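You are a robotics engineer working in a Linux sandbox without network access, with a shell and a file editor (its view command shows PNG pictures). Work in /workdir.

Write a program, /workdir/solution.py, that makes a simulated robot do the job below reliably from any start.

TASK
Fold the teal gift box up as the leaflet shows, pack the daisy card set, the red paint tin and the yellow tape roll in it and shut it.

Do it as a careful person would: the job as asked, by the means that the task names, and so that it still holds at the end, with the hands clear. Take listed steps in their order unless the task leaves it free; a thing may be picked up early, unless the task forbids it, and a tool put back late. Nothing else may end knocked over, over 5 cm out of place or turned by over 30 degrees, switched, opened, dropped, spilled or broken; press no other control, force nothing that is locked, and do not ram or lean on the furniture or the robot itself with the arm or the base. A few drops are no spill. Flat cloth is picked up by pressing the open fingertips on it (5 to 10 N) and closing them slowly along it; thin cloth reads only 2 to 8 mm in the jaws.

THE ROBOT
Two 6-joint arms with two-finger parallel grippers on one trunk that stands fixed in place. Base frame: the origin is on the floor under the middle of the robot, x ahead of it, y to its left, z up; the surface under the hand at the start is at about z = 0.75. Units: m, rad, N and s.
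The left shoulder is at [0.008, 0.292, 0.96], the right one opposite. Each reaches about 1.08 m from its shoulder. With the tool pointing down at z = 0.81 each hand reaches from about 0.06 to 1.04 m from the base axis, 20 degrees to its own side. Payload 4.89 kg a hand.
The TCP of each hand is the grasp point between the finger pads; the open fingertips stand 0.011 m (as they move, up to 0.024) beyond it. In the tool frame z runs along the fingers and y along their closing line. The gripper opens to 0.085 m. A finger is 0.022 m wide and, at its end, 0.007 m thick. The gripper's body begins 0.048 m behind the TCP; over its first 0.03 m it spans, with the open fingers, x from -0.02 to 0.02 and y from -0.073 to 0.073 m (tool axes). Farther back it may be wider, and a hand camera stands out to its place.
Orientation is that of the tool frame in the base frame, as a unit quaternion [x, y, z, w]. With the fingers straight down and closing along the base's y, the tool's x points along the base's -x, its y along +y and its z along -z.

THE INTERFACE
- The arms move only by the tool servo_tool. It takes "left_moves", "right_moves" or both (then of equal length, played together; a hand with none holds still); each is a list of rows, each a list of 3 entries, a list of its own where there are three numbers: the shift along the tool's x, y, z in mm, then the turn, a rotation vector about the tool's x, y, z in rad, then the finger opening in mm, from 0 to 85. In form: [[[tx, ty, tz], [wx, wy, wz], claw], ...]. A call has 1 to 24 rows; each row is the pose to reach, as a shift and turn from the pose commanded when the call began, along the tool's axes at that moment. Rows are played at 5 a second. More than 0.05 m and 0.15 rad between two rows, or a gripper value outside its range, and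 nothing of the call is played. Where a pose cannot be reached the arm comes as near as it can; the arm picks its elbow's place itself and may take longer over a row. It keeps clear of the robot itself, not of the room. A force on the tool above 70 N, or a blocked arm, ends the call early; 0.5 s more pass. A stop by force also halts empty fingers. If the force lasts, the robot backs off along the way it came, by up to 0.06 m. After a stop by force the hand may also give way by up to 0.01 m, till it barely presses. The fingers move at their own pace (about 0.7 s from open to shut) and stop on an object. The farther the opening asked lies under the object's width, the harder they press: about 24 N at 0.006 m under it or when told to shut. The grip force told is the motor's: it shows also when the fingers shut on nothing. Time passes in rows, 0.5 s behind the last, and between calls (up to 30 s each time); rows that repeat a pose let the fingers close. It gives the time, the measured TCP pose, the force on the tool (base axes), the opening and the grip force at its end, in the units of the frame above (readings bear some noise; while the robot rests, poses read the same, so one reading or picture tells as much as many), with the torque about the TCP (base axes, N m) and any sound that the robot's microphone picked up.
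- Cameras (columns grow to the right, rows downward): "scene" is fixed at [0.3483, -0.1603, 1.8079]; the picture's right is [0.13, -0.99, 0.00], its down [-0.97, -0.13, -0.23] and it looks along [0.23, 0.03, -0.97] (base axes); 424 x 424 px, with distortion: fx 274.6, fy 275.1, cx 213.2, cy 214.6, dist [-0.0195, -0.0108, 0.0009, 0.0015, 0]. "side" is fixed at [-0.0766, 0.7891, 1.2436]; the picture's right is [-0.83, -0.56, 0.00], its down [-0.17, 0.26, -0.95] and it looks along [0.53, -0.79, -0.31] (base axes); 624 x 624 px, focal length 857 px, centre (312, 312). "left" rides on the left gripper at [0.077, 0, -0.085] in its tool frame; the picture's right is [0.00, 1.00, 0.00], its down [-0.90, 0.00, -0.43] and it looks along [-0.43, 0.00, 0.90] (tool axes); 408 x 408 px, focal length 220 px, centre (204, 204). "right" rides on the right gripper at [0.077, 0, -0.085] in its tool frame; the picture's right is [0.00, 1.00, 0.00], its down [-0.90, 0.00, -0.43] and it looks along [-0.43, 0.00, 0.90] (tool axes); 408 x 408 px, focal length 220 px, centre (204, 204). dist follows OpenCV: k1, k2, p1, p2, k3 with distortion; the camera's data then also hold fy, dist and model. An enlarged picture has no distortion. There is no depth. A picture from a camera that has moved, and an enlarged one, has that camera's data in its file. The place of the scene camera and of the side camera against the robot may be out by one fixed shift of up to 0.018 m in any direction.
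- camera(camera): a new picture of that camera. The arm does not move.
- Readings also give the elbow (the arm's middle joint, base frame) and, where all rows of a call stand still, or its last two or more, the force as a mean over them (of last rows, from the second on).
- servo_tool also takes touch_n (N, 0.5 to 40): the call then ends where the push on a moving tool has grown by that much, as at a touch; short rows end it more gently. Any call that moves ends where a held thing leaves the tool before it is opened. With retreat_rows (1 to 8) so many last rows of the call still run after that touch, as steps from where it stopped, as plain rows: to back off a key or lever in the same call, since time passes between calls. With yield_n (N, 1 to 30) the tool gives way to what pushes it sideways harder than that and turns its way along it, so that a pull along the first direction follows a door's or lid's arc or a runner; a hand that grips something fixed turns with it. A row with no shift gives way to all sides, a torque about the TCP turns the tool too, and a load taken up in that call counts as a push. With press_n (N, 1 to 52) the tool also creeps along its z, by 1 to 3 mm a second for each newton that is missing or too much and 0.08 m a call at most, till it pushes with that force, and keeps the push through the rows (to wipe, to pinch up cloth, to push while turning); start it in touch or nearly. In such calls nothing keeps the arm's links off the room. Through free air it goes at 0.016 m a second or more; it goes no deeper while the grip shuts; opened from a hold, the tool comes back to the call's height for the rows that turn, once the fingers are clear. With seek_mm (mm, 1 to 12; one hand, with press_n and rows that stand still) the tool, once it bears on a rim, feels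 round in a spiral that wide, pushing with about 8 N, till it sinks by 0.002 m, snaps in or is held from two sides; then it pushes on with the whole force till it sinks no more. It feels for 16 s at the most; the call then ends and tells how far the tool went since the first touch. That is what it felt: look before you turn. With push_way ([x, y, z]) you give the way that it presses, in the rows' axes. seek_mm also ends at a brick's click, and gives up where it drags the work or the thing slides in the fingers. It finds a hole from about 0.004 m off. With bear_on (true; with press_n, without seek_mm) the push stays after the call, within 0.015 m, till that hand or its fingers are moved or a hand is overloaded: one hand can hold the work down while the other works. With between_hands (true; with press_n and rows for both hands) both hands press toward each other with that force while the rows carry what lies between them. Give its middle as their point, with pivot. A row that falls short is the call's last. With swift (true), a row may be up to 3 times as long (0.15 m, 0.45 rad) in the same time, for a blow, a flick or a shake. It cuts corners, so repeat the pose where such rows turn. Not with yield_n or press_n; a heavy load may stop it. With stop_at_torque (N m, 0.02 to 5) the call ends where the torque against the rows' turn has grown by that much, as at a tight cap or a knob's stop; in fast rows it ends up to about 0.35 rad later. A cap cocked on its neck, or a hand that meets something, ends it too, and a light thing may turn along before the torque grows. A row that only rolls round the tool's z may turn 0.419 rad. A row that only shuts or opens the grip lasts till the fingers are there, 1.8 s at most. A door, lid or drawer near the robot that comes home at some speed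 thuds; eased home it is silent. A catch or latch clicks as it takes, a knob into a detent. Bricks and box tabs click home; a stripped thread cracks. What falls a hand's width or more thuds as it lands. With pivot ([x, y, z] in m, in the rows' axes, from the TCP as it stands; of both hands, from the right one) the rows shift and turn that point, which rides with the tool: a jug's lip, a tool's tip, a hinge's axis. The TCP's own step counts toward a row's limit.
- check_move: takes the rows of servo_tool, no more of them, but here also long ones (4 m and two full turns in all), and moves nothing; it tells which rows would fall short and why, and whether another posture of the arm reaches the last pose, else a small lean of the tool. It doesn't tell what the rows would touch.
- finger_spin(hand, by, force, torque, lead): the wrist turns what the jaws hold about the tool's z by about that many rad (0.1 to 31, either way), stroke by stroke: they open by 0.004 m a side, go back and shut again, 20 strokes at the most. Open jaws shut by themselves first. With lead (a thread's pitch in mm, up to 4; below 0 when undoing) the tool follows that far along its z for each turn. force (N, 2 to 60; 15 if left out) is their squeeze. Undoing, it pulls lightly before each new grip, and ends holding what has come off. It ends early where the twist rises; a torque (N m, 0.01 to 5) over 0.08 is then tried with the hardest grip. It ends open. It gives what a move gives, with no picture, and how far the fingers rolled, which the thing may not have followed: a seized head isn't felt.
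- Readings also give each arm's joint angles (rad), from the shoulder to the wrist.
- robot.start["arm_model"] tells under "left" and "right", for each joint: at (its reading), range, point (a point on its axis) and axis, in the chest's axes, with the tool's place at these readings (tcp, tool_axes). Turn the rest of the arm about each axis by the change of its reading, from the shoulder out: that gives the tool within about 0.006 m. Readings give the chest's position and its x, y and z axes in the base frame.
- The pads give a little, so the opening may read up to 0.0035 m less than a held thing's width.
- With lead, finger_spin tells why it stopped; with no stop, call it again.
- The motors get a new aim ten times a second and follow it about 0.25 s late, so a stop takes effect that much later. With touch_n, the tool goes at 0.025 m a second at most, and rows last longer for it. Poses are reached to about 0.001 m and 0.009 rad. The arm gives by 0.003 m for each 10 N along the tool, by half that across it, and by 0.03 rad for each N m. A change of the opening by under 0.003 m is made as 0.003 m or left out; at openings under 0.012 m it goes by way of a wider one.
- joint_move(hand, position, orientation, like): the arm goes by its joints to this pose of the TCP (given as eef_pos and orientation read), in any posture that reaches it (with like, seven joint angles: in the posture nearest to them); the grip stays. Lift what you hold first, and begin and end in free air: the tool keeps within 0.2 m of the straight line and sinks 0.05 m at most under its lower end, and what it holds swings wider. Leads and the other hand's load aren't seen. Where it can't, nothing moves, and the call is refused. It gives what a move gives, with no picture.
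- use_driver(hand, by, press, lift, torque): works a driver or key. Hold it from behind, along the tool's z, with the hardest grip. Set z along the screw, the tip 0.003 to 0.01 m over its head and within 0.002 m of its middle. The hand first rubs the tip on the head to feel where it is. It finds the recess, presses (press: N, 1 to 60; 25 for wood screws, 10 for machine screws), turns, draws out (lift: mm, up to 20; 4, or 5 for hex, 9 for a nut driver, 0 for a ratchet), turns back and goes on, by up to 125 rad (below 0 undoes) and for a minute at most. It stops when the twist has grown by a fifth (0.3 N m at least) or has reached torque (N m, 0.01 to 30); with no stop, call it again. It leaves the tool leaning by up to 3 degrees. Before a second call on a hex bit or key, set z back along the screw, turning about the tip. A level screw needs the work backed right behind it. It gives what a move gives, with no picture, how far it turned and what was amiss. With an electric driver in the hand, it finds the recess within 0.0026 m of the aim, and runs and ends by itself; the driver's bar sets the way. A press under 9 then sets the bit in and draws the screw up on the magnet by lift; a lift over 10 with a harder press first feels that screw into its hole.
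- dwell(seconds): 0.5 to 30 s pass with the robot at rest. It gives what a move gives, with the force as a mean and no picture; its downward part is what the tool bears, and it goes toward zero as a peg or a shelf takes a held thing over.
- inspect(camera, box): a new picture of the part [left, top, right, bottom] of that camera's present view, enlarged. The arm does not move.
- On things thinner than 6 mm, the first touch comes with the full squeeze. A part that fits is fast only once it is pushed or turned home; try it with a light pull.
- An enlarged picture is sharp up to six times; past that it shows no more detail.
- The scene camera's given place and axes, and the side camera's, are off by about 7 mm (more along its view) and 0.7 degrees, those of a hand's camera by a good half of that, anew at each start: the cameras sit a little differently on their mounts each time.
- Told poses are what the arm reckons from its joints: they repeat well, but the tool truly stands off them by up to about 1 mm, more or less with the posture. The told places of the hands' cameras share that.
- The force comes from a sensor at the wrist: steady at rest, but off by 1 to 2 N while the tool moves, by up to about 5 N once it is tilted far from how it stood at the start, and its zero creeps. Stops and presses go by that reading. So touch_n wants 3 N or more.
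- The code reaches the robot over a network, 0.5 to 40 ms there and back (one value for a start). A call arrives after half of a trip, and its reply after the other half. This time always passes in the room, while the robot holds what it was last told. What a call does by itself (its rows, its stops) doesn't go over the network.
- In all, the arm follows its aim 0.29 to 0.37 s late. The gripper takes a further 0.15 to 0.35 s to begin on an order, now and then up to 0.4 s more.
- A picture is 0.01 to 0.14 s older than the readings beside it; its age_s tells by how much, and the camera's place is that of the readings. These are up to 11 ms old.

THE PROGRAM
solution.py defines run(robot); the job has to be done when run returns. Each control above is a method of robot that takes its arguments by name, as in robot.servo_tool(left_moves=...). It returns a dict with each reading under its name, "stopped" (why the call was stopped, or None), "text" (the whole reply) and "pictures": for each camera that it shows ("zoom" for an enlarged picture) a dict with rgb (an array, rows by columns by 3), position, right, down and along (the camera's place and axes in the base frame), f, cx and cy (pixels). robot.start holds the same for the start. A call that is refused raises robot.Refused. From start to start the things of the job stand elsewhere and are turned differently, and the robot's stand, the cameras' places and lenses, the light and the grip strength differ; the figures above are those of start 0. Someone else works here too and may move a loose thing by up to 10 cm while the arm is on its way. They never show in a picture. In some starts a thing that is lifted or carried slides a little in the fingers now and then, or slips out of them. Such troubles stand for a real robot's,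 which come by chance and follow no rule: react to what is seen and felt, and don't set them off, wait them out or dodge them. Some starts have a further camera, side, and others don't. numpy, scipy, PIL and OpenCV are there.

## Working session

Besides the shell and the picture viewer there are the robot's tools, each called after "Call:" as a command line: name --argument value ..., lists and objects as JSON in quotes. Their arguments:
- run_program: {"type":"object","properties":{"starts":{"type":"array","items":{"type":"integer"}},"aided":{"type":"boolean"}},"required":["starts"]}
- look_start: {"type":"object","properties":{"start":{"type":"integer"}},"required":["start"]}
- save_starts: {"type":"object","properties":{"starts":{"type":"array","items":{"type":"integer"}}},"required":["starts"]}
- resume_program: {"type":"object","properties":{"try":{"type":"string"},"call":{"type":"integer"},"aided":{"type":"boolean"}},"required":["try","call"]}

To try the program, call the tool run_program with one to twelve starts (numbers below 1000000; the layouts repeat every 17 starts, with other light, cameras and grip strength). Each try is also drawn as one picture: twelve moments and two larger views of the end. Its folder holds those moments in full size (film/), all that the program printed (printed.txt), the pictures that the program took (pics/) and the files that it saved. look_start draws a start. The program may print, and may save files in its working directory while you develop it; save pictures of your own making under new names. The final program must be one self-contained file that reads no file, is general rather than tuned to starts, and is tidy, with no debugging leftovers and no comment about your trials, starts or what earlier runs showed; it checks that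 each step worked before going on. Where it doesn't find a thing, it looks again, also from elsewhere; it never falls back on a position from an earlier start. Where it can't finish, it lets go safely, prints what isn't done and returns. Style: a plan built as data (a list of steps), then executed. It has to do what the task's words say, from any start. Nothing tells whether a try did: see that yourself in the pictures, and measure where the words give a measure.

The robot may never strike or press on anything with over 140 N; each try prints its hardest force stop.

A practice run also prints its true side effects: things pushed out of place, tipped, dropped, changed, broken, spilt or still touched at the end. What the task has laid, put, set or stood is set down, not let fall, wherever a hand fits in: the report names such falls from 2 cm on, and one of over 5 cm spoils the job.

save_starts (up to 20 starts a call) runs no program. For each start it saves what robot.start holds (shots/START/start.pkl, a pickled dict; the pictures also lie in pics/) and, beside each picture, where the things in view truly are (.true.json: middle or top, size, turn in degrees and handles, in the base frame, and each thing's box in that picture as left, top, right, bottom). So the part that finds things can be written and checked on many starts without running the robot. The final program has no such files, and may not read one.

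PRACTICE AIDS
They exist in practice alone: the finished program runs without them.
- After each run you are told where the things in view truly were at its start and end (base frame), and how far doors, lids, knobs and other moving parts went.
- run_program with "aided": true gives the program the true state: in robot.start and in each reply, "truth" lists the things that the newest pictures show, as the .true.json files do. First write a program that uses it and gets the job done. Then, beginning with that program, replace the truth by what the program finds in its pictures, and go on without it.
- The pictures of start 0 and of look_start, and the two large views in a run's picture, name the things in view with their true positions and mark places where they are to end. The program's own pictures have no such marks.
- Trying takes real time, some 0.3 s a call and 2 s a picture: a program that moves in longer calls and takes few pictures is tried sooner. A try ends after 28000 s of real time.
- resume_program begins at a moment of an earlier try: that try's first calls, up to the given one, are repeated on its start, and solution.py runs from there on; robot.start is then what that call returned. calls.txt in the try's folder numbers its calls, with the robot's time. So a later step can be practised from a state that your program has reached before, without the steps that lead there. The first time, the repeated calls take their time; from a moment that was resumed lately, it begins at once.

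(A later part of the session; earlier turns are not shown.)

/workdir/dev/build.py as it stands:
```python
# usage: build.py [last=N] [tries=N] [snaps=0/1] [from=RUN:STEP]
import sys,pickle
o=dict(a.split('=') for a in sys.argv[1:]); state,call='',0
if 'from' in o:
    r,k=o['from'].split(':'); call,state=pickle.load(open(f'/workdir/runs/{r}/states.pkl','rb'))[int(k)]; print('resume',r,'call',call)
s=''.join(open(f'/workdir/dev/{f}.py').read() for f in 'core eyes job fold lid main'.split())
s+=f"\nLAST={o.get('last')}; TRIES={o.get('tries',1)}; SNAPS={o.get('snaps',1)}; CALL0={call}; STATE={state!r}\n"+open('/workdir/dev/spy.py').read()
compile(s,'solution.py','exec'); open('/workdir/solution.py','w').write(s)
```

```bash
cd /workdir; cat dev/eyes.py; cat dev/ed.py dev/ov.py dev/mont.py; ls runs | tail -5
```

```text
# ---------------------------------------------------------------- the things

TABLE = 750.
Item = namedtuple('Item', 'name length width height tint')
CARDS = Item('daisy card set', 78., 55., 18., 'pastel')
TIN = Item('red paint tin', 74., 49., 20., 'red')
TAPE = Item('yellow tape roll', 44., 44., 19., 'yellow')
TRAY = Item('tray', 186., 141., 40., 'teal')
ITEMS = (CARDS, TIN, TAPE)
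Place = namedtuple('Place', 'x y yaw')
Panel = namedtuple('Panel', 'parent crease out outline')


def both_halves(*half):
    return list(half) + [(-x, y) for x, y in half[::-1]]


def box_panels():
    """The flat blank: x to the box's right side, y to its lid; `out` is the heading away from each crease."""
    panels = {
        'base': Panel(None, (0, 0), 0, both_halves((91.4, -69.1), (91.4, 69.1))),
        'front wall': Panel('base', (0, -69.1), -90, both_halves((93.2, -69.1), (93.2, -107.1))),
        'wall top': Panel('front wall', (0, -107.1), -90, both_halves((89.2, -107.1), (89.2, -114))),
        'inner wall': Panel('wall top', (0, -114), -90, both_halves(
            (89.2, -114), (86, -150), (68, -150), (66, -153), (35, -153), (33, -150))),
        'back wall': Panel('base', (0, 69.1), 90, both_halves((91.7, 69.1), (91.7, 108.2))),
        'lid': Panel('back wall', (0, 108.2), 90, both_halves((88, 108.2), (88, 236))),
        'flap': Panel('lid', (0, 236), 90, both_halves((82, 236), (70.5, 265)))}
    for hand, s in (('left', -1), ('right', 1)):
        for name, parent, (x, y), out, outline in (
                ('side', 'base', (91.4, 0), 90 - 90 * s, ((91.4, -66.7), (129.7, -66.7), (129.7, 66.7), (91.4, 66.7))),
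                ('front ear', hand + ' side', (0, -65.7), -90, ((94.6, -65.7), (128, -65.7), (128, -94.2), (118, -114.7), (94.6, -114.7))),
                ('back ear', hand + ' side', (0, 65.7), 90, ((94.6, 65.7), (128, 65.7), (128, 90.7), (118, 110.7), (94.6, 110.7))),
                ('wing', 'lid', (87, 0), 90 - 90 * s, ((87, 114), (101.5, 121.5), (110.5, 134), (117.4, 149), (117.4, 217), (87, 229)))):
            panels[hand + ' ' + name] = Panel(parent, (s * x, y), out, [(s * u, v) for u, v in outline])
    return panels


PANELS = box_panels()


def folded(name, points, folds):
    """Where points of a flat panel lie, in the box's frame, with the creases at these angles."""
    while name != 'base':
        parent, crease, out, _ = PANELS[name]
        hinge = vec(*crease, CARD / 2)
        points = (points - hinge) @ about(heading(out - 90), folds.get(name, 0)).T + hinge
        name = parent
    return points


def box_faces(folds, loose=()):
    """For an eye in the box's frame, the faces that it sees, and whether each is firmly placed."""
    sheets = [[folded(name, vec(*[(x, y, z) for x, y in panel.outline]), folds) for z in (0, CARD)] + [name not in loose]
              for name, panel in PANELS.items()]
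    return lambda eye: [(inner if (eye - inner[0]) @ (inner[0] - outer[0]) > 0 else outer, firm) for outer, inner, firm in sheets]


def footprint(item):
    if item is TAPE:
        return vec(*[heading(a) * item.width / 2 for a in range(0, 360, 20)])
    return vec(*[(x * item.length / 2, y * item.width / 2, 0) for x, y in ((1, 1), (-1, 1), (-1, -1), (1, -1))])


def rim(item):
    corners = footprint(item)
    return np.linspace(corners, np.roll(corners, 1, 0), 24).reshape(-1, 3)


def item_faces(item, floor):
    return lambda eye: [(footprint(item) + (floor + item.height) * UP, True)]


def placed(place, points):
    return np.asarray(points, float) @ about(UP, place[2]).T + vec(place[0], place[1], TABLE)


def local(place, points):
    return (points - vec(place[0], place[1], TABLE)) @ about(UP, place[2])


# ---------------------------------------------------------------- seeing

MAP_CORNER, MAP_SIZE = vec(100, -760), vec(960, 1560)
CONTRAST = {'teal': (-1, 1, 0), 'red': (1, -1, 0), 'yellow': (.5, .5, -1), 'pastel': (0, .5, .5)}
MOUNT_PLAY = vec(3, 3, 3, .005, .005, .005)


class View:
    """A hand camera's picture, its colours taken relative to the table's grey."""

    def __init__(self, picture, mount):
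        rgb = picture['rgb'].astype(np.float32) + 2
        grey = (rgb.min(2) > .75 * rgb.max(2)) & (rgb.min(2) > .5 * np.percentile(rgb.min(2), 95))
        self.colour = cv2.GaussianBlur(rgb / np.median(rgb[grey], axis=0), (0, 0), .7)
        self.eye = vec(*picture['position']) * 1000
        self.axes = vec(picture['right'], picture['down'], picture['along'])
        self.focal, self.middle = picture['f'], vec(picture['cx'], picture['cy']) - .5
        self.mount = mount

    def pixels(self, points, mount=None):
        mount = self.mount if mount is None else mount
        seen = (points - self.eye) @ (Rotation.from_rotvec(mount[3:]).as_matrix() @ self.axes).T + mount[:3]
        return self.middle + self.focal * seen[..., :2] / np.maximum(seen[..., 2:], 1)

    @staticmethod
    def sample(image, pixels, outside=0.):
        return cv2.remap(image.astype(np.float32), pixels.astype(np.float32), None, cv2.INTER_LINEAR,
                         borderMode=cv2.BORDER_CONSTANT, borderValue=outside)

    def mask(self, tint):
        r, g, b = cv2.split(self.colour)
        teal = (g > 1.55 * r) & (b < 1.35 * g) & (g > .17)
        return {'teal': teal,
                'table': ~teal & (np.minimum(r, b) > .5),
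                'red': (r > 1.5 * g) & (r > 1.5 * b) & (g < 1.25 * b) & (r > .3),
                'yellow': (g > 1.6 * b) & (g > .72 * r) & (r > g) & (r > .4),
                'pastel': (b > 1.07 * r) & (b > 1.02 * g) & (r > .55) | (b > 1.25)
                          | (r > 1.2 * g) & (r < 1.7 * g) & (g > 1.15 * b) & (g < 1.7 * b) & (r > .6)}[tint]

    def shows(self, tint, points):
        """The share of these points that is seen in that tint."""
        return self.sample(self.mask(tint), self.pixels(points)[None]).mean()

    def fold_angle(self, place, folds, name, edge, angles):
        """At which of the angles a panel's brown cut edge shows against the teal; None if at none."""
        lines = self.pixels(np.array([placed(place, folded(name, edge, {**folds, name: a})) for a in angles]))
        brown = np.median(self.sample(self.colour[..., 0] / self.colour[..., 1], lines), axis=1)
        return angles[brown.argmax()] if brown.max() > np.median(brown) + .2 else None

    def from_above(self, tint, height, cell):
        """How much of each cell of a map of the table shows that tint."""
        x, y = np.meshgrid(*[np.arange(0, size, cell) + corner for corner, size in zip(MAP_CORNER, MAP_SIZE)])
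        return self.sample(self.mask(tint), self.pixels(np.dstack([x, y, np.full_like(x, TABLE + height)])))

    def edges(self, faces, place, tint, span):
        """Points of a model's outline, the outline's normals, and where along them the picture has the edge."""
        faces = faces(local(place, self.eye))
        covered = np.zeros(self.colour.shape[:2], np.uint8)
        points, normals = [], []
        for face, firm in faces:
            corners = self.pixels(placed(place, face))
            cv2.fillPoly(covered, [np.round(corners * 16).astype(np.int32)], 1, shift=4)
            sense = np.sign(cv2.contourArea(corners.astype(np.float32), oriented=True))
            for a, b, (dx, dy) in zip(face, np.roll(face, -1, 0), np.roll(corners, -1, 0) - corners):
                count = int(np.linalg.norm(b - a) / 5) * firm
                points += [a + (b - a) * (i + .5) / count for i in range(count)]
                normals += [sense * vec(dy, -dx) / max(np.hypot(dx, dy), 1e-6)] * count
        points, normals = np.array(points), np.array(normals)
        steps = np.arange(-span - 1, span + 1.1, .5)
        lines = self.pixels(placed(place, points))[:, None] + normals[:, None] * steps[:, None]
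        outer = self.sample(covered, lines[:, steps > 1.6], 1).max(1) < .5
        points, normals, lines = points[outer], normals[outer], lines[outer]
        if not len(points):
            return points, normals, normals, 0
        profile = self.sample(self.colour @ np.float32(CONTRAST[tint]), lines, np.nan)
        drop = np.nan_to_num(profile[:, :-4] - profile[:, 4:])
        rows, best = np.arange(len(drop)), drop[:, 1:-1].argmax(1) + 1
        before, peak, after = (drop[rows, best + i] for i in (-1, 0, 1))
        good = (peak > .08) & (peak >= np.maximum(before, after))
        if tint == 'teal':
            good &= self.sample(self.mask('table'), lines[rows, best + 2, None] + 3 * normals[:, None])[:, 0] > .5
        finer = .25 * (before - after) / np.minimum(before - 2 * peak + after, -1e-6)
        found = lines[rows, best + 2] + normals * finer[:, None]
        return points[good], normals[good], found[good], len(points)


def fit_outline(views, faces, place, tint, mounts=()):
    """Slides and turns a model till its outline meets the pictures' edges; the listed camera mounts are fitted too.

    Returns the place and the share of the outline that was met."""
    def trial_mounts(state):
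        return {id(m): state[4 + 6 * i:10 + 6 * i] * MOUNT_PLAY for i, m in enumerate(mounts)}

    def misses(state):
        trial = trial_mounts(state)
        return np.concatenate([((view.pixels(placed(state, points), trial.get(id(view.mount))) - found) * normals).sum(1)
                               for view, (points, normals, found, _) in zip(views, edges)]) + state[3]

    def cost(state):
        miss = misses(state) * 6 / span
        return np.r_[np.sign(miss) * np.sqrt(np.log1p(miss ** 2)), 3 * state[3], 1.5 * state[4:], (state[:3] - place) / 50]

    state = np.concatenate([place, [0]] + [m / MOUNT_PLAY for m in mounts])
    for span in (10, 6, 3):
        edges = [view.edges(faces, state, tint, span) for view in views]
        if sum(len(e[0]) for e in edges) < 8:
            return place, 0.
        state = least_squares(cost, state).x
        for mount in mounts:
            mount[:] = trial_mounts(state)[id(mount)]
    return Place(*state[:2], wrap(state[2])), (np.abs(misses(state)) < 1.2).sum() / sum(e[3] for e in edges)


def spot_box(views, folds, cell=5.):
    """Searches the whole table for the box's teal shape; returns its rough place, or None."""
    teal = sum(view.from_above('teal', CARD, cell) for view in views)
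    evidence = np.clip(2 * teal - sum(view.from_above('table', CARD, cell) for view in views), -1, 1)
    half = int(290 / cell)
    evidence = np.pad(evidence, half)
    faces = box_faces(folds)(vec(0, 0, 1e5))
    best = (0, None)
    for yaw in range(-180, 180, 4):
        shape = np.zeros((2 * half + 1,) * 2, np.float32)
        for face, _ in faces:
            cv2.fillPoly(shape, [np.round((face @ about(UP, yaw).T)[:, :2] / cell + half).astype(np.int32)], 1)
        _, score, _, at = cv2.minMaxLoc(cv2.matchTemplate(evidence, shape / shape.sum(), cv2.TM_CCORR))
        best = max(best, (score, Place(*(MAP_CORNER + cell * vec(*at)), yaw)), key=lambda b: b[0])
    return best[1] if best[0] > .6 else None


def spot_item(views, item, cell=2.):
    """Looks for a patch of the item's tint and size; returns its rough place, or None."""
    best = (28, None)
    for view in views:
        patches = (view.from_above(item.tint, item.height, cell) > .4).astype(np.uint8)
        patches = cv2.morphologyEx(patches, cv2.MORPH_CLOSE, np.ones((5, 5)))
        for contour in cv2.findContours(patches, cv2.RETR_EXTERNAL, cv2.CHAIN_APPROX_SIMPLE)[0]:
            middle, (a, b), yaw = cv2.minAreaRect(contour)
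            misfit = abs(max(a, b) * cell - item.length) + abs(min(a, b) * cell - item.width)
            if misfit < best[0] and cv2.contourArea(cv2.convexHull(contour)) > .7 * a * b:
                best = (misfit, Place(*(MAP_CORNER + cell * vec(*middle)), wrap(yaw + 90 * (a < b), 180)))
    return best[1]
def edit(f,*pairs):
    p='/workdir/dev/%s.py'%f; s=open(p).read()
    for a,b in pairs:
        if isinstance(a,tuple):
            i=s.index(a[0]); j=s.index(a[1],i) if a[1] else len(s); s=s[:i]+b+s[j:]
        else:
            assert a in s,(f,a); s=s.replace(a,b)
    open(p,'w').write(s)
# usage: ov.py RUN n1 n2 ... : overlays of the model on saved hand pictures
import sys,pickle
exec(''.join(open(f'/workdir/dev/{f}.py').read() for f in 'core eyes job'.split()))
tiles=[]
for a in sys.argv[1:]:
    if 'start' in a: V={v['n']:v for v in pickle.load(open(f'/workdir/runs/{a}/views.pkl','rb'))}; continue
    v=V[int(a)]; view=View(v['pic'],v['mount']); J=Job.__new__(Job); J.folds=v['folds']; J.unsure=v.get('unsure',())
    box,sh=fit_outline([view],J.model(),Place(*v['box']),'teal'); im=cv2.resize(v['pic']['rgb'][...,::-1].copy(),None,fx=2,fy=2)
    for face,firm in J.model()(local(box,view.eye)): cv2.polylines(im,[np.int32(view.pixels(placed(box,face))*2+.5)],True,(0,255,255) if firm else (255,0,255),1)
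    for p in view.edges(J.model(),box,'teal',3)[2]: cv2.circle(im,tuple(np.int32(p*2+.5)),1,(0,0,255),-1)
    c=np.int32(np.clip(view.pixels(placed(box,(0,40,20)))*2,260,556)); im=im[c[1]-260:c[1]+260,c[0]-260:c[0]+260].copy()
    cv2.putText(im,f'{a} {sh:.2f}',(5,20),0,.6,(0,0,255),2); tiles.append(im)
tiles+=[tiles[0]*0]*(-len(tiles)%3 if len(tiles)>3 else 0)
cv2.imwrite('/tmp/m.png',np.vstack([np.hstack(tiles[i:i+3]) for i in range(0,len(tiles),3)]))
import sys,glob
from PIL import Image, ImageDraw
# usage: mont.py size cols files...
sz=int(sys.argv[1]); cols=int(sys.argv[2]); fs=sys.argv[3:]
rows=(len(fs)+cols-1)//cols
im=Image.new('RGB',(sz*cols,sz*rows))
for i,f in enumerate(fs):
    a=Image.open(f).convert('RGB').resize((sz,sz),Image.LANCZOS)
    ImageDraw.Draw(a).text((3,3),f.split('/')[-1][:-4],fill=(255,255,0))
    im.paste(a,(sz*(i%cols),sz*(i//cols)))
im.save('/tmp/m.png')
046_start10
046_start11
046_start7
046_start8
047_start10
```

```bash
cd /workdir; python3 dev/build.py tries=2; nproc
```

```text
2
```

Call:
run_program --starts '[8,11,12,14,16,7]' --aided true

```text
start 8: the program ran to its end; ended at 832 s after 486 calls; force stops 0; side effects: none; picture: runs/048_start8/film.png
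truly, at the start (base frame, m): teal gift box middle [0.67, -0.156, 0.751], turned -78.0 degrees; daisy card set middle [0.43, -0.248, 0.759], turned 90.0 degrees; teal gift box inside top [0.671, -0.155, 0.753], turned -78.0 degrees; red paint tin middle [0.669, 0.002, 0.76], turned 12.0 degrees; yellow tape roll middle [0.315, -0.401, 0.759], turned 11.0 degrees; teal gift box left side middle [0.646, -0.047, 0.751], turned to 0.0 degrees (shut 90.0, open 0.0); teal gift box left back ear middle [0.732, -0.029, 0.751], turned to 0.0 degrees (shut 90.0, open 0.0); teal gift box left front ear middle [0.559, -0.067, 0.751], turned to 0.0 degrees (shut 90.0, open 0.0); teal gift box left lid wing middle [0.818, -0.02, 0.751], turned to 0.0 degrees (shut 90.0, open 0.0); teal gift box back wall middle [0.756, -0.137, 0.751], turned to -0.0 degrees (shut 90.0, open 0.0); teal gift box front wall middle [0.583, -0.174, 0.751], turned to -0.0 degrees (shut 90.0, open 0.0); teal gift box wall top middle [0.562, -0.179, 0.751], turned to -0.0 degrees (shut 90.0, open 0.0); teal gift box inner wall middle [0.54, -0.184, 0.751], turned to 0.0 degrees (shut 90.0, open 0.0); teal gift box lid middle [0.837, -0.119, 0.751], turned to 0.0 degrees (shut 90.0, open 0.0); teal gift box right front ear middle [0.606, -0.282, 0.751], turned to 0.0 degrees (shut 90.0, open 0.0); teal gift box lid flap middle [0.914, -0.102, 0.751], turned to 0.0 degrees (shut 90.0, open 0.0)
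truly, at the end (base frame, m): teal gift box middle [0.56, 0.05, 0.751], turned -1.0 degrees; daisy card set middle [0.521, 0.053, 0.762], turned 89.0 degrees; teal gift box inside top [0.56, 0.051, 0.753], turned -1.0 degrees; red paint tin middle [0.596, 0.075, 0.763], turned -1.0 degrees; yellow tape roll middle [0.315, -0.401, 0.759], turned 11.0 degrees; teal gift box lid flap middle [0.565, 0.246, 0.873], turned to 48.5 degrees (shut 90.0, open 0.0); teal gift box left lid wing middle [0.477, 0.192, 0.829], turned to 94.6 degrees (shut 90.0, open 0.0); teal gift box lid middle [0.563, 0.197, 0.817], turned to 0.5 degrees (shut 90.0, open 0.0); teal gift box right lid wing middle [0.647, 0.188, 0.829], turned to 101.5 degrees (shut 90.0, open 0.0); teal gift box back wall middle [0.562, 0.134, 0.764], turned to 39.6 degrees (shut 90.0, open 0.0); teal gift box left back ear middle [0.492, 0.119, 0.77], turned to 84.6 degrees (shut 90.0, open 0.0); teal gift box right back ear middle [0.632, 0.115, 0.77], turned to 85.6 degrees (shut 90.0, open 0.0); teal gift box left side middle [0.469, 0.052, 0.771], turned to 89.6 degrees (shut 90.0, open 0.0); teal gift box left front ear middle [0.491, -0.015, 0.771], turned to 89.5 degrees (shut 90.0, open 0.0)
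truly, parts that move: teal gift box left side turns from 90 (shut) to 0 (open) degrees: 0 at the start, 0 to 161.5 on the way, 89.6 at the end; teal gift box left back ear turns from 90 (shut) to 0 (open) degrees: 0 at the start, -78.9 to 154.3 on the way, 84.6 at the end; teal gift box left front ear turns from 90 (shut) to 0 (open) degrees: 0 at the start, -78.9 to 154.6 on the way, 89.5 at the end; teal gift box left lid wing turns from 90 (shut) to 0 (open) degrees: 0 at the start, -0.1 to 172 on the way, 94.6 at the end; teal gift box back wall turns from 90 (shut) to 0 (open) degrees: -0 at the start, -0.2 to 89.6 on the way, 39.6 at the end; teal gift box front wall turns from 90 (shut) to 0 (open) degrees: -0 at the start, -0 to 90.8 on the way, 89.2 at the end; teal gift box wall top turns from 90 (shut) to 0 (open) degrees: -0 at the start, -0 to 93.7 on the way, 89.5 at the end; teal gift box inner wall turns from 90 (shut) to 0 (open) degrees: 0 at the start, 0 to 123.5 on the way, 89.4 at the end
FAILED 20 pack the yellow tape roll the yellow tape roll could not be picked up

start 11: the program ran to its end; ended at 578 s after 285 calls; force stops 0; side effects: gift box is still touched; picture: runs/048_start11/film.png
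truly, at the start (base frame, m): teal gift box middle [0.436, -0.357, 0.751], turned -26.0 degrees; daisy card set middle [0.527, 0.064, 0.759], turned 21.0 degrees; teal gift box inside top [0.437, -0.355, 0.753], turned -26.0 degrees; red paint tin middle [0.643, -0.051, 0.76], turned -84.0 degrees; yellow tape roll middle [0.434, -0.007, 0.759], turned 119.0 degrees; teal gift box right front ear middle [0.497, -0.485, 0.751], turned to 0.0 degrees (shut 90.0, open 0.0); teal gift box front wall middle [0.398, -0.436, 0.751], turned to -0.0 degrees (shut 90.0, open 0.0); teal gift box wall top middle [0.388, -0.457, 0.751], turned to -0.0 degrees (shut 90.0, open 0.0); teal gift box inner wall middle [0.379, -0.476, 0.751], turned to 0.0 degrees (shut 90.0, open 0.0); teal gift box right side middle [0.536, -0.405, 0.751], turned to 0.0 degrees (shut 90.0, open 0.0); teal gift box right back ear middle [0.574, -0.326, 0.751], turned to 0.0 degrees (shut 90.0, open 0.0); teal gift box back wall middle [0.475, -0.277, 0.751], turned to -0.0 degrees (shut 90.0, open 0.0); teal gift box left front ear middle [0.298, -0.389, 0.751], turned to 0.0 degrees (shut 90.0, open 0.0); teal gift box left side middle [0.337, -0.309, 0.751], turned to 0.0 degrees (shut 90.0, open 0.0); teal gift box left back ear middle [0.375, -0.23, 0.751], turned to 0.0 degrees (shut 90.0, open 0.0); teal gift box right lid wing middle [0.603, -0.244, 0.751], turned to 0.0 degrees (shut 90.0, open 0.0)
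truly, at the end (base frame, m): teal gift box middle [0.556, 0.045, 0.751], turned 7.0 degrees; daisy card set middle [0.432, 0.47, 0.759], turned 0.0 degrees; teal gift box inside top [0.556, 0.046, 0.753], turned 7.0 degrees; red paint tin middle [0.432, 0.575, 0.76], turned 0.0 degrees; yellow tape roll middle [0.433, 0.675, 0.759], turned 154.0 degrees; teal gift box inner wall middle [0.564, -0.017, 0.771], turned to 89.3 degrees (shut 90.0, open 0.0); teal gift box wall top middle [0.564, -0.021, 0.79], turned to 89.6 degrees (shut 90.0, open 0.0); teal gift box front wall middle [0.565, -0.024, 0.771], turned to 89.2 degrees (shut 90.0, open 0.0); teal gift box right lid wing middle [0.633, 0.214, 0.806], turned to 48.5 degrees (shut 90.0, open 0.0); teal gift box back wall middle [0.546, 0.13, 0.76], turned to 26.5 degrees (shut 90.0, open 0.0); teal gift box left side middle [0.465, 0.034, 0.771], turned to 89.6 degrees (shut 90.0, open 0.0); teal gift box right side middle [0.647, 0.055, 0.771], turned to 89.6 degrees (shut 90.0, open 0.0); teal gift box left front ear middle [0.496, -0.029, 0.771], turned to 89.5 degrees (shut 90.0, open 0.0); teal gift box right front ear middle [0.632, -0.013, 0.771], turned to 89.5 degrees (shut 90.0, open 0.0); teal gift box left back ear middle [0.479, 0.104, 0.77], turned to 83.2 degrees (shut 90.0, open 0.0); teal gift box right back ear middle [0.618, 0.12, 0.77], turned to 85.2 degrees (shut 90.0, open 0.0)
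truly, parts that move: teal gift box right front ear turns from 90 (shut) to 0 (open) degrees: 0 at the start, -78.9 to 155.7 on the way, 89.5 at the end; teal gift box front wall turns from 90 (shut) to 0 (open) degrees: -0 at the start, -0 to 90.8 on the way, 89.2 at the end; teal gift box wall top turns from 90 (shut) to 0 (open) degrees: -0 at the start, -0.1 to 94.1 on the way, 89.6 at the end; teal gift box inner wall turns from 90 (shut) to 0 (open) degrees: 0 at the start, 0 to 124.3 on the way, 89.3 at the end; teal gift box right side turns from 90 (shut) to 0 (open) degrees: 0 at the start, 0 to 160.9 on the way, 89.6 at the end; teal gift box right back ear turns from 90 (shut) to 0 (open) degrees: 0 at the start, -78.9 to 158.2 on the way, 85.2 at the end; teal gift box back wall turns from 90 (shut) to 0 (open) degrees: -0 at the start, -0.2 to 89.4 on the way, 26.5 at the end; teal gift box left front ear turns from 90 (shut) to 0 (open) degrees: 0 at the start, -78.9 to 155.5 on the way, 89.5 at the end
FAILED 16 fold in the right wing its check failed

start 12: the program ran to its end; ended at 523 s after 285 calls; force stops 0; side effects: none; picture: runs/048_start12/film.png
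truly, at the start (base frame, m): teal gift box middle [0.532, -0.197, 0.751], turned -67.0 degrees; daisy card set middle [0.401, 0.045, 0.759], turned 25.0 degrees; teal gift box inside top [0.533, -0.196, 0.753], turned -67.0 degrees; red paint tin middle [0.642, 0.051, 0.76], turned -36.0 degrees; yellow tape roll middle [0.447, -0.442, 0.759], turned 108.0 degrees; teal gift box left back ear middle [0.569, -0.061, 0.751], turned to 0.0 degrees (shut 90.0, open 0.0); teal gift box left lid wing middle [0.652, -0.036, 0.751], turned to 0.0 degrees (shut 90.0, open 0.0); teal gift box left side middle [0.488, -0.095, 0.751], turned to 0.0 degrees (shut 90.0, open 0.0); leaflet middle [0.802, -0.533, 0.883], turned -98.0 degrees; teal gift box back wall middle [0.613, -0.162, 0.751], turned to -0.0 degrees (shut 90.0, open 0.0); teal gift box lid middle [0.689, -0.13, 0.751], turned to 0.0 degrees (shut 90.0, open 0.0); teal gift box left front ear middle [0.406, -0.13, 0.751], turned to 0.0 degrees (shut 90.0, open 0.0); teal gift box right front ear middle [0.493, -0.334, 0.751], turned to 0.0 degrees (shut 90.0, open 0.0); teal gift box lid flap middle [0.761, -0.099, 0.751], turned to 0.0 degrees (shut 90.0, open 0.0); teal gift box right side middle [0.575, -0.299, 0.751], turned to 0.0 degrees (shut 90.0, open 0.0); teal gift box front wall middle [0.45, -0.232, 0.751], turned to -0.0 degrees (shut 90.0, open 0.0)
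truly, at the end (base frame, m): teal gift box middle [0.56, 0.038, 0.751], turned -5.0 degrees; daisy card set middle [0.429, 0.47, 0.759], turned 0.0 degrees; teal gift box inside top [0.56, 0.04, 0.753], turned -5.0 degrees; red paint tin middle [0.432, 0.575, 0.76], turned 0.0 degrees; yellow tape roll middle [0.447, -0.442, 0.759], turned 108.0 degrees; teal gift box lid flap middle [0.577, 0.246, 0.866], turned to 1.5 degrees (shut 90.0, open 0.0); teal gift box lid middle [0.572, 0.186, 0.816], turned to 0.4 degrees (shut 90.0, open 0.0); teal gift box right lid wing middle [0.673, 0.179, 0.818], turned to 0.0 degrees (shut 90.0, open 0.0); teal gift box left lid wing middle [0.472, 0.196, 0.818], turned to 0.0 degrees (shut 90.0, open 0.0); teal gift box right back ear middle [0.635, 0.1, 0.77], turned to 84.7 degrees (shut 90.0, open 0.0); teal gift box back wall middle [0.567, 0.122, 0.764], turned to 38.9 degrees (shut 90.0, open 0.0); teal gift box left back ear middle [0.496, 0.111, 0.77], turned to 84.7 degrees (shut 90.0, open 0.0); teal gift box right side middle [0.651, 0.03, 0.771], turned to 89.7 degrees (shut 90.0, open 0.0); teal gift box wall top middle [0.555, -0.028, 0.79], turned to 90.6 degrees (shut 90.0, open 0.0)
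truly, parts that move: teal gift box left back ear turns from 90 (shut) to 0 (open) degrees: 0 at the start, -78.9 to 154 on the way, 84.7 at the end; teal gift box left lid wing turns from 90 (shut) to 0 (open) degrees: 0 at the start, 0 to 0 on the way, 0 at the end; teal gift box left side turns from 90 (shut) to 0 (open) degrees: 0 at the start, 0 to 161.6 on the way, 89.7 at the end; teal gift box back wall turns from 90 (shut) to 0 (open) degrees: -0 at the start, -0.7 to 88.6 on the way, 38.9 at the end; teal gift box lid turns from 90 (shut) to 0 (open) degrees: 0 at the start, 0 to 10.1 on the way, 0.4 at the end; teal gift box left front ear turns from 90 (shut) to 0 (open) degrees: 0 at the start, -78.9 to 154.2 on the way, 89.5 at the end; teal gift box right front ear turns from 90 (shut) to 0 (open) degrees: 0 at the start, -78.9 to 155.6 on the way, 89.5 at the end; teal gift box lid flap turns from 90 (shut) to 0 (open) degrees: 0 at the start, 0 to 1.5 on the way, 1.5 at the end
FAILED 12 raise the back wall the box does not have the shape that it should have by now

start 14: the program ran to its end; ended at 718 s after 372 calls; force stops 0; side effects: none; picture: runs/048_start14/film.png
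truly, at the start (base frame, m): teal gift box middle [0.501, -0.187, 0.751], turned -70.0 degrees; daisy card set middle [0.566, 0.042, 0.759], turned 34.0 degrees; teal gift box inside top [0.502, -0.186, 0.753], turned -70.0 degrees; red paint tin middle [0.715, 0.036, 0.76], turned 153.0 degrees; yellow tape roll middle [0.616, -0.395, 0.759], turned -61.0 degrees; teal gift box right front ear middle [0.455, -0.321, 0.751], turned to 0.0 degrees (shut 90.0, open 0.0); teal gift box right side middle [0.539, -0.29, 0.751], turned to 0.0 degrees (shut 90.0, open 0.0); teal gift box front wall middle [0.418, -0.217, 0.751], turned to -0.0 degrees (shut 90.0, open 0.0); teal gift box wall top middle [0.397, -0.225, 0.751], turned to -0.0 degrees (shut 90.0, open 0.0); teal gift box inner wall middle [0.376, -0.232, 0.751], turned to 0.0 degrees (shut 90.0, open 0.0); teal gift box right back ear middle [0.621, -0.26, 0.751], turned to 0.0 degrees (shut 90.0, open 0.0); teal gift box left back ear middle [0.545, -0.053, 0.751], turned to 0.0 degrees (shut 90.0, open 0.0); teal gift box left lid wing middle [0.629, -0.032, 0.751], turned to 0.0 degrees (shut 90.0, open 0.0); teal gift box back wall middle [0.584, -0.156, 0.751], turned to -0.0 degrees (shut 90.0, open 0.0); teal gift box left side middle [0.462, -0.083, 0.751], turned to 0.0 degrees (shut 90.0, open 0.0); teal gift box right lid wing middle [0.699, -0.221, 0.751], turned to 0.0 degrees (shut 90.0, open 0.0)
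truly, at the end (base frame, m): teal gift box middle [0.566, 0.047, 0.751], turned -2.0 degrees; daisy card set middle [0.527, 0.051, 0.762], turned -92.0 degrees; teal gift box inside top [0.566, 0.049, 0.753], turned -2.0 degrees; red paint tin middle [0.603, 0.074, 0.763], turned 178.0 degrees; yellow tape roll middle [0.604, 0.018, 0.762], turned 37.0 degrees; teal gift box left back ear middle [0.499, 0.116, 0.77], turned to 89.2 degrees (shut 90.0, open 0.0); teal gift box back wall middle [0.569, 0.117, 0.771], turned to 86.4 degrees (shut 90.0, open 0.0); teal gift box right back ear middle [0.639, 0.11, 0.771], turned to 89.2 degrees (shut 90.0, open 0.0); leaflet middle [0.801, -0.542, 0.883], turned -98.0 degrees; teal gift box lid middle [0.566, 0.055, 0.792], turned to 91.2 degrees (shut 90.0, open 0.0); teal gift box left lid wing middle [0.48, 0.055, 0.778], turned to 93.8 degrees (shut 90.0, open 0.0); teal gift box left side middle [0.475, 0.051, 0.771], turned to 89.6 degrees (shut 90.0, open 0.0)
truly, parts that move: teal gift box right front ear turns from 90 (shut) to 0 (open) degrees: 0 at the start, -78.6 to 154.9 on the way, 89.5 at the end; teal gift box right side turns from 90 (shut) to 0 (open) degrees: 0 at the start, 0 to 160.8 on the way, 89.2 at the end; teal gift box front wall turns from 90 (shut) to 0 (open) degrees: -0 at the start, -0 to 90.8 on the way, 89.2 at the end; teal gift box wall top turns from 90 (shut) to 0 (open) degrees: -0 at the start, -0 to 94.2 on the way, 90 at the end; teal gift box inner wall turns from 90 (shut) to 0 (open) degrees: 0 at the start, 0 to 123.9 on the way, 89 at the end; teal gift box right back ear turns from 90 (shut) to 0 (open) degrees: 0 at the start, -78.6 to 152.9 on the way, 89.2 at the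 end; teal gift box left back ear turns from 90 (shut) to 0 (open) degrees: 0 at the start, -78.9 to 153.4 on the way, 89.2 at the end; teal gift box left lid wing turns from 90 (shut) to 0 (open) degrees: 0 at the start, -0.1 to 172 on the way, 93.8 at the end

start 16: the program ran to its end; ended at 1100 s after 554 calls; force stops 0; side effects: none; picture: runs/048_start16/film.png
truly, at the start (base frame, m): teal gift box middle [0.702, -0.173, 0.752], turned 69.0 degrees; daisy card set middle [0.31, -0.058, 0.759], turned 67.0 degrees; teal gift box inside top [0.7, -0.173, 0.753], turned 69.0 degrees; red paint tin middle [0.565, 0.074, 0.76], turned 65.0 degrees; yellow tape roll middle [0.414, -0.316, 0.759], turned 158.0 degrees; teal gift box left back ear middle [0.581, -0.246, 0.752], turned to 0.0 degrees (shut 90.0, open 0.0); teal gift box left lid wing middle [0.503, -0.207, 0.752], turned to 0.0 degrees (shut 90.0, open 0.0); teal gift box right lid wing middle [0.575, -0.018, 0.752], turned to 0.0 degrees (shut 90.0, open 0.0); teal gift box left side middle [0.663, -0.277, 0.752], turned to -0.0 degrees (shut 90.0, open 0.0); teal gift box right back ear middle [0.659, -0.039, 0.752], turned to 0.0 degrees (shut 90.0, open 0.0); teal gift box lid flap middle [0.468, -0.085, 0.752], turned to 0.0 degrees (shut 90.0, open 0.0); teal gift box lid middle [0.541, -0.113, 0.752], turned to 0.0 degrees (shut 90.0, open 0.0); teal gift box back wall middle [0.619, -0.142, 0.752], turned to -0.0 degrees (shut 90.0, open 0.0); teal gift box left front ear middle [0.746, -0.308, 0.752], turned to 0.0 degrees (shut 90.0, open 0.0); teal gift box right side middle [0.741, -0.07, 0.752], turned to -0.0 degrees (shut 90.0, open 0.0); leaflet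 middle [0.811, -0.533, 0.883], turned -105.0 degrees
truly, at the end (base frame, m): teal gift box middle [0.562, 0.044, 0.751], turned 4.0 degrees; daisy card set middle [0.522, 0.044, 0.762], turned 94.0 degrees; teal gift box inside top [0.562, 0.046, 0.753], turned 4.0 degrees; red paint tin middle [0.597, 0.072, 0.763], turned 4.0 degrees; yellow tape roll middle [0.415, -0.309, 0.759], turned 163.0 degrees; teal gift box lid flap middle [0.549, 0.242, 0.872], turned to 48.3 degrees (shut 90.0, open 0.0); teal gift box lid middle [0.552, 0.192, 0.816], turned to 0.5 degrees (shut 90.0, open 0.0); teal gift box left lid wing middle [0.467, 0.179, 0.829], turned to 93.1 degrees (shut 90.0, open 0.0); teal gift box right lid wing middle [0.637, 0.191, 0.829], turned to 100.8 degrees (shut 90.0, open 0.0); teal gift box left front ear middle [0.498, -0.026, 0.771], turned to 89.5 degrees (shut 90.0, open 0.0); teal gift box wall top middle [0.566, -0.022, 0.79], turned to 89.8 degrees (shut 90.0, open 0.0); teal gift box front wall middle [0.566, -0.025, 0.771], turned to 89.2 degrees (shut 90.0, open 0.0); teal gift box inner wall middle [0.566, -0.018, 0.771], turned to 89.1 degrees (shut 90.0, open 0.0); teal gift box left side middle [0.47, 0.038, 0.771], turned to 89.6 degrees (shut 90.0, open 0.0); teal gift box back wall middle [0.556, 0.128, 0.764], turned to 39.2 degrees (shut 90.0, open 0.0); teal gift box right front ear middle [0.634, -0.017, 0.771], turned to 89.5 degrees (shut 90.0, open 0.0)
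truly, parts that move: teal gift box left back ear turns from 90 (shut) to 0 (open) degrees: 0 at the start, -78.9 to 156.4 on the way, 85.3 at the end; teal gift box left lid wing turns from 90 (shut) to 0 (open) degrees: 0 at the start, 0 to 172 on the way, 93.1 at the end; teal gift box right lid wing turns from 90 (shut) to 0 (open) degrees: 0 at the start, 0 to 170.8 on the way, 100.8 at the end; teal gift box left side turns from 90 (shut) to 0 (open) degrees: -0 at the start, -0 to 161.5 on the way, 89.6 at the end; teal gift box right back ear turns from 90 (shut) to 0 (open) degrees: 0 at the start, -78.3 to 153.6 on the way, 83.9 at the end; teal gift box lid flap turns from 90 (shut) to 0 (open) degrees: 0 at the start, -0.6 to 95.8 on the way, 48.3 at the end; teal gift box lid turns from 90 (shut) to 0 (open) degrees: 0 at the start, 0 to 10.1 on the way, 0.5 at the end; teal gift box back wall turns from 90 (shut) to 0 (open) degrees: -0 at the start, -0.4 to 89.5 on the way, 39.2 at the end
FAILED 20 pack the yellow tape roll the yellow tape roll could not be picked up

start 7: the program ran to its end; ended at 776 s after 384 calls; force stops 0; side effects: none; picture: runs/048_start7/film.png
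truly, at the start (base frame, m): teal gift box middle [0.694, -0.129, 0.751], turned -71.0 degrees; daisy card set middle [0.589, 0.074, 0.759], turned -150.0 degrees; teal gift box inside top [0.695, -0.129, 0.753], turned -71.0 degrees; red paint tin middle [0.463, 0.009, 0.76], turned 65.0 degrees; yellow tape roll middle [0.466, -0.146, 0.759], turned 21.0 degrees; teal gift box right front ear middle [0.646, -0.263, 0.751], turned to 0.0 degrees (shut 90.0, open 0.0); teal gift box inner wall middle [0.569, -0.173, 0.751], turned to 0.0 degrees (shut 90.0, open 0.0); teal gift box wall top middle [0.589, -0.166, 0.751], turned to -0.0 degrees (shut 90.0, open 0.0); teal gift box front wall middle [0.61, -0.158, 0.751], turned to -0.0 degrees (shut 90.0, open 0.0); teal gift box right side middle [0.73, -0.234, 0.751], turned to 0.0 degrees (shut 90.0, open 0.0); teal gift box left back ear middle [0.74, 0.004, 0.751], turned to 0.0 degrees (shut 90.0, open 0.0); teal gift box left lid wing middle [0.825, 0.023, 0.751], turned to 0.0 degrees (shut 90.0, open 0.0); teal gift box left side middle [0.657, -0.025, 0.751], turned to 0.0 degrees (shut 90.0, open 0.0); teal gift box left front ear middle [0.573, -0.054, 0.751], turned to 0.0 degrees (shut 90.0, open 0.0); teal gift box right back ear middle [0.813, -0.205, 0.751], turned to 0.0 degrees (shut 90.0, open 0.0); teal gift box back wall middle [0.777, -0.1, 0.751], turned to -0.0 degrees (shut 90.0, open 0.0)
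truly, at the end (base frame, m): teal gift box middle [0.558, 0.05, 0.751], turned 2.0 degrees; daisy card set middle [0.52, 0.049, 0.762], turned 92.0 degrees; teal gift box inside top [0.558, 0.051, 0.753], turned 2.0 degrees; red paint tin middle [0.594, 0.078, 0.763], turned -178.0 degrees; yellow tape roll middle [0.597, 0.024, 0.762], turned -65.0 degrees; teal gift box back wall middle [0.556, 0.12, 0.771], turned to 86.7 degrees (shut 90.0, open 0.0); teal gift box left back ear middle [0.486, 0.113, 0.77], turned to 89.2 degrees (shut 90.0, open 0.0); teal gift box right back ear middle [0.626, 0.118, 0.77], turned to 89.2 degrees (shut 90.0, open 0.0); teal gift box lid middle [0.558, 0.057, 0.789], turned to 93.5 degrees (shut 90.0, open 0.0); teal gift box left lid wing middle [0.474, 0.052, 0.775], turned to 100.7 degrees (shut 90.0, open 0.0); teal gift box left side middle [0.467, 0.047, 0.771], turned to 89.7 degrees (shut 90.0, open 0.0); teal gift box right lid wing middle [0.642, 0.057, 0.775], turned to 100.7 degrees (shut 90.0, open 0.0)
truly, parts that move: teal gift box right front ear turns from 90 (shut) to 0 (open) degrees: 0 at the start, -78.7 to 155.1 on the way, 89.5 at the end; teal gift box inner wall turns from 90 (shut) to 0 (open) degrees: 0 at the start, 0 to 123.9 on the way, 88.1 at the end; teal gift box wall top turns from 90 (shut) to 0 (open) degrees: -0 at the start, -0.1 to 95.1 on the way, 90.9 at the end; teal gift box front wall turns from 90 (shut) to 0 (open) degrees: -0 at the start, -0 to 90.7 on the way, 89.2 at the end; teal gift box right side turns from 90 (shut) to 0 (open) degrees: 0 at the start, 0 to 160.8 on the way, 89.7 at the end; teal gift box left back ear turns from 90 (shut) to 0 (open) degrees: 0 at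 the start, -78.9 to 154.8 on the way, 89.2 at the end; teal gift box left lid wing turns from 90 (shut) to 0 (open) degrees: 0 at the start, 0 to 172 on the way, 100.7 at the end; teal gift box left side turns from 90 (shut) to 0 (open) degrees: 0 at the start, 0 to 161.5 on the way, 89.7 at the end
```

```bash
cd /workdir; cut -c1-210 runs/048_start7/notes.txt | tail -n 120
```

```text
[0 0s] STEP 0 clear the way for the blank
[9 15s]    see red True [467.7   3.   65.6] err[ 4.7 -6.   0.6] 
[9 15s]    see yellow True [ 470.4 -152.3  -90. ] err[ 4.4 -6.3 69. ] 
[22 41s]    see red True [457.9   3.4  65.4] err[-5.1 -5.6  0.4] 
[35 66s]    see pastel True [597.2  77.5  30.2] err[8.2 3.5 0.2] 
[57 99s] STEP 1 bring the blank in front of the robot
[67 124s]    share left 97 
[67 124s]    located [538.2  48.1 -70.8]  err[-1.8 -9.6  0.1] 
[77 148s]    share left 99 
[77 148s]    located [560.1  40.9  -4.3]  err[-1.9 -8.1  0. ] 
[86 167s]    share left 100 
[86 167s]    located [569.2  44.5  -1.1]  err[-2.2 -8.5  0.2] 
[86 167s] STEP 2 clear the room around the blank
[96 179s] STEP 3 line up the hand cameras
[118 219s]    mounts 0.9 [-0.4  2.   0.4 -1.7 -0.3  0.8] [-0.7 -1.2 -1.4 -1.1 -0.9  2.1] err[0.2 1.1 0.4] 
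[118 219s] STEP 4 fold up the left side
[122 228s]    share right 100 
[122 228s]    located [572.2  54.   -0.8]  err[0.8 1.  0.4] 
[130 242s]    share left 86 
[130 242s]    located [570.9  54.3  -0.9]  err[-0.5  1.3  0.4] 
[133 250s]    bite 16.8 32.3 19.1 
[136 259s]    folded [-13.5   2.5  30. ] 
[140 267s]    share left 80 
[140 267s]    located [571.3  53.9  -1.2] LBE=-38 LFE=-38 LS=84 err[-0.5  1.1  0.4] 
[140 267s] STEP 5 fold up the right side
[143 275s]    bite 11.6 30.2 12.9 
[146 284s]    folded [ 9.8  1.1 21. ] 
[150 291s]    share left 77 
[150 291s]    located [569.1  53.9  -0.3] LBE=-38 LFE=-38 LS=84 RBE=-38 RFE=-38 RS=85 err[0.3 1.1 0.6] 
[150 291s] STEP 6 fold in the left back ear
[153 300s]    TEXT stopped in row 22 (left hand): the held thing left the tool; the commanded pose is now the measured one
[154 301s]    ear [-1.1  1.  -1.6] 19.2 1.1 
[158 306s]    share left 78 
[158 306s]    located [568.4  53.7  -0.5] LBE=84 LFE=-38 LS=82 RBE=-38 RFE=-38 RS=85 err[-0.4  0.9  0.4] 
[158 306s]    angle 85 
[158 306s] STEP 7 fold in the right back ear
[161 315s]    TEXT stopped in row 22 (left hand): the held thing left the tool; the commanded pose is now the measured one
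[162 316s]    ear [1.1 0.4 1. ] 17.6 0.9 
[166 322s]    share left 77 
[166 322s]    located [568.8  53.6  -0.4] LBE=84 LFE=-38 LS=82 RBE=84 RFE=-38 RS=82 err[0.  0.8 0.5] 
[166 322s]    angle 85 
[166 322s] STEP 8 fold in the left front ear
[169 325s]    share left 79 
[169 325s]    located [568.8  53.6  -0.4] LBE=84 LFE=-38 LS=82 RBE=84 RFE=-38 RS=82 err[-0.   0.8  0.5] 
[178 341s]    share right 81 
[178 341s]    located [569.6  54.   -0.4] LBE=84 LFE=-38 LS=82 RBE=84 RS=82 err[0.8 1.2 0.5] 
[181 350s]    TEXT stopped in row 23 (right hand): the held thing left the tool; the commanded pose is now the measured one
[182 352s]    ear [-2.9 -0.7 -2.3] 16.8 1.5 
[186 358s]    share right 80 
[186 358s]    located [570.2  54.3  -0.2] LBE=84 LFE=87 LS=83 RBE=84 RS=82 err[0.8 1.3 0.3] 
[186 358s]    angle 88 
[186 358s] STEP 9 fold in the right front ear
[189 367s]    ear [-0.7  0.   0.3] 18.9 0.1 
[193 373s]    share right 80 
[193 373s]    located [570.1  54.3  -0.2] LBE=84 LFE=87 LS=83 RBE=84 RFE=83 RS=82 err[0.9 1.3 0.5] 
[193 373s]    angle 85 
[193 373s] STEP 10 raise the front wall
[196 376s]    share right 80 
[196 376s]    located [570.1  54.3  -0.2] LBE=84 LFE=87 LS=83 RBE=84 RFE=83 RS=82 err[0.9 1.3 0.5] 
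[208 402s]    under FW=7 IW=3 LBE=84 LFE=87 LS=85 RBE=84 RFE=83 RS=82 WT=4 err[ 1.7 -2.3 -0.5]
[211 410s]    front pinch 2.9 
[219 426s]    share right 75 
[219 426s]    located [570.1  57.9   1.1] FW=24 IW=51 LBE=84 LFE=87 LS=85 RBE=84 RFE=83 RS=82 err[1.7 1.1 0.7] 
[219 426s] STEP 11 roll the inner wall over till its tabs click
[222 435s]    level [-2.1 -1.9  6.2] FW=89 IW=81 LBE=84 LFE=89 LS=84 RBE=84 RFE=89 RS=81 WT=6 err[1.7 1.1 0.7]
[224 437s]    roll 31.7 [-1.1  0.5  5.4] FW=91 IW=106 LBE=84 LFE=90 LS=84 RBE=84 RFE=91 RS=81 WT=10 err[1.7 1.1 0.7]
[226 439s]    roll 26.4 [-3.5  0.3 12.4] FW=90 IW=120 LBE=84 LFE=90 LS=84 RBE=84 RFE=90 RS=82 WT=17 err[1.7 1.1 0.7]
[228 441s]    roll 17.3 [-1.2  7.4  8.6] FW=90 IW=124 LBE=84 LFE=90 LS=85 RBE=84 RFE=90 RS=85 WT=37 err[1.7 1.1 0.7]
[230 444s]    rolled 9.1 [-0.1 -1.3  3.5] FW=91 IW=122 LBE=84 LFE=90 LS=87 RBE=84 RFE=90 RS=86 WT=57 err[1.7 1.1 0.7]
[238 455s]    pressed 9.1 [ 0.3 -1.4 49.4] [ 71.1 -63.3  42.7] FW=90 IW=116 LBE=84 LFE=90 LS=87 RBE=84 RFE=90 RS=87 WT=63 err[ 4.5  1.  -0.2]
[239 457s]    TEXT heard: click, click
[240 457s]    opened 13.1 [ 1.7  1.2 48.2] [ 71.2 -62.7  39.4] FW=90 IW=86 LBE=84 LFE=90 LS=90 RBE=84 RFE=90 RS=90 WT=95 err[ 4.5  1.  -0.2]
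[244 463s] STEP 12 raise the back wall
[249 474s]    share right 83 
[249 474s]    located [562.6  58.6   1.7] FW=89 IW=85 LBE=84 LFE=90 LS=90 RBE=84 RFE=90 RS=90 WT=94 err[0.8 1.6 0.3] 
[260 502s]    back up [-0.8  1.1 -0.4] BW=89 FW=89 IW=88 L=10 LBE=89 LFE=90 LS=90 RFE=90 RS=90 WT=91 err[ 0.8  2.6 -0.1]
[265 511s]    share left 42 
[265 511s]    share left 47 
[265 511s]    located [561.6  54.4   1.8] BW=40 FW=89 IW=88 LBE=85 LFE=90 LS=90 RBE=85 RFE=90 RS=90 WT=91 err[ 0.4 -1.6  0. ] 
[265 511s] STEP 13 bend the left wing
[270 525s]    bent 3.2 BW=62 FW=89 IW=88 LFE=90 LLW=120 LS=90 RBE=87 RFE=90 RS=90 WT=91 err[ 0.4 -1.6  0. ]
[273 531s] STEP 14 fold in the left wing
[278 550s]    squeezed 6.1 BW=68 FW=89 IW=88 LBE=88 LFE=90 LLW=172 LS=90 RFE=90 RS=90 WT=91 err[ 0.4 -1.4  0.2]
[279 554s] STEP 15 bend the right wing
[285 568s]    bent 3.2 BW=61 FW=89 IW=88 LBE=87 LFE=90 LS=90 RFE=90 RLW=119 RS=90 WT=91 err[ 0.2 -1.4  0.4]
[288 573s] STEP 16 fold in the right wing
[293 592s]    squeezed 5.6 BW=68 FW=89 IW=88 LFE=90 LS=90 RBE=88 RFE=90 RLW=172 RS=90 WT=91 err[ 0.8 -1.4  0.2]
[294 596s] STEP 17 fold in the flap
[299 609s]    bent 2.9 BW=34 FW=89 IW=88 L=2 LF=96 LFE=90 LS=90 RBE=84 RFE=90 RS=90 WT=91 err[ 1.  -1.6 -0.1]
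[302 614s] STEP 18 pack the daisy card set
[309 628s]    see pastel True [420.5 469.7   0. ] err[-0.5 -0.3  0. ] 
[309 628s]    see red True [420.2 574.4   0.1] err[-2.8 -0.6  0.1] 
[309 628s]    see yellow True [420.4 675.2  21. ] err[ -1.6   0.2 -45. ] 
[322 654s]    share left 76 
[322 654s]    located [558.4  54.3   1.9] BW=39 IW=88 LBE=85 LF=48 LLW=102 LS=90 RBE=85 RLW=102 RS=90 WT=91 err[ 0.1 -0.7  0. ] 
[322 654s]    see pastel True [519.9  55.2 -87.9] err[-0.1  1.2  0.1] 
[322 654s] STEP 19 pack the red paint tin
[325 659s]    see red True [421.  575.    0.5] err[-2.  -0.   0.5] 
[325 659s]    see yellow True [420.9 674.7  45.2] err[ -1.1  -0.3 -20.8] 
[338 686s]    share left 74 
[338 686s]    located [558.3  54.2   2.1] BW=39 IW=88 LBE=85 LF=48 LLW=102 LS=90 RBE=85 RLW=102 RS=90 WT=91 err[-0.  -0.8  0.2] 
[338 686s]    see red True [593.1  84.    1.9] err[-0.9  2.  -0.1] 
[338 686s] STEP 20 pack the yellow tape roll
[341 692s]    see yellow True [421.5 674.9 -90. ] err[-0.5 -0.1 24. ] 
[354 719s]    share left 73 
[354 719s]    located [558.3  54.5   1.9] BW=39 IW=88 LBE=85 LF=48 LLW=102 LS=90 RBE=85 RLW=102 RS=90 WT=91 err[-0.  -0.5  0. ] 
[354 719s]    see yellow True [596.5  31.2 -90. ] err[ -0.5   2.2 -25. ] 
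[354 719s] STEP 21 shut the lid
[357 722s]    share left 72 
[357 722s]    located [558.4  54.5   2. ] BW=39 IW=88 LBE=85 LF=48 LLW=102 LS=90 RBE=85 RLW=102 RS=90 WT=91 err[ 0.  -0.5  0.2] 
[368 748s]    162 [ 0.3 -2.5  4.1] BW=91 FW=89 IW=88 L=66 LBE=90 LF=48 LLW=102 RBE=90 RFE=90 RLW=102 WT=91 err[-0.2  5.2 -0. ]
[371 752s]    tucked [0.1 4.5 0.6] [-4.3 -5.3  6.8] BW=87 FW=89 IW=88 L=75 LBE=89 LF=102 LFE=90 LLW=102 RBE=89 RFE=90 WT=91 err[-0.2  4.2 -0. ]
[373 755s]    172 [-0.8  5.3  8.9] [-5.  -1.8 15.5] BW=86 FW=89 IW=88 L=81 LBE=89 LF=103 LFE=90 LLW=102 RBE=89 RFE=90 WT=91 err[ 0.1  4.2 -0. ]
[375 759s]    TEXT stopped in row 3 (left hand): the held thing left the tool; the commanded pose is now the measured one
[377 760s]    home [-0.3 -2.8  4.1] [-0.5 13.8 39.4] BW=87 FW=89 IW=88 L=93 LBE=89 LF=86 LLW=101 RBE=89 RFE=90 RLW=101 WT=91 err[ 0.1  6.2 -0. ]
[382 772s]    share left 74 
[382 772s]    located [558.1  49.4   2.1] BW=87 IW=88 L=94 LBE=89 LF=86 LLW=101 LS=90 RBE=89 RLW=101 RS=90 WT=91 err[-0.1 -0.4  0.4] 
[384 776s]    end BW=87 L=94 LBE=89 LLW=101 LS=90 RBE=89 RLW=101 err[-0.1 -0.6  0.2]
```

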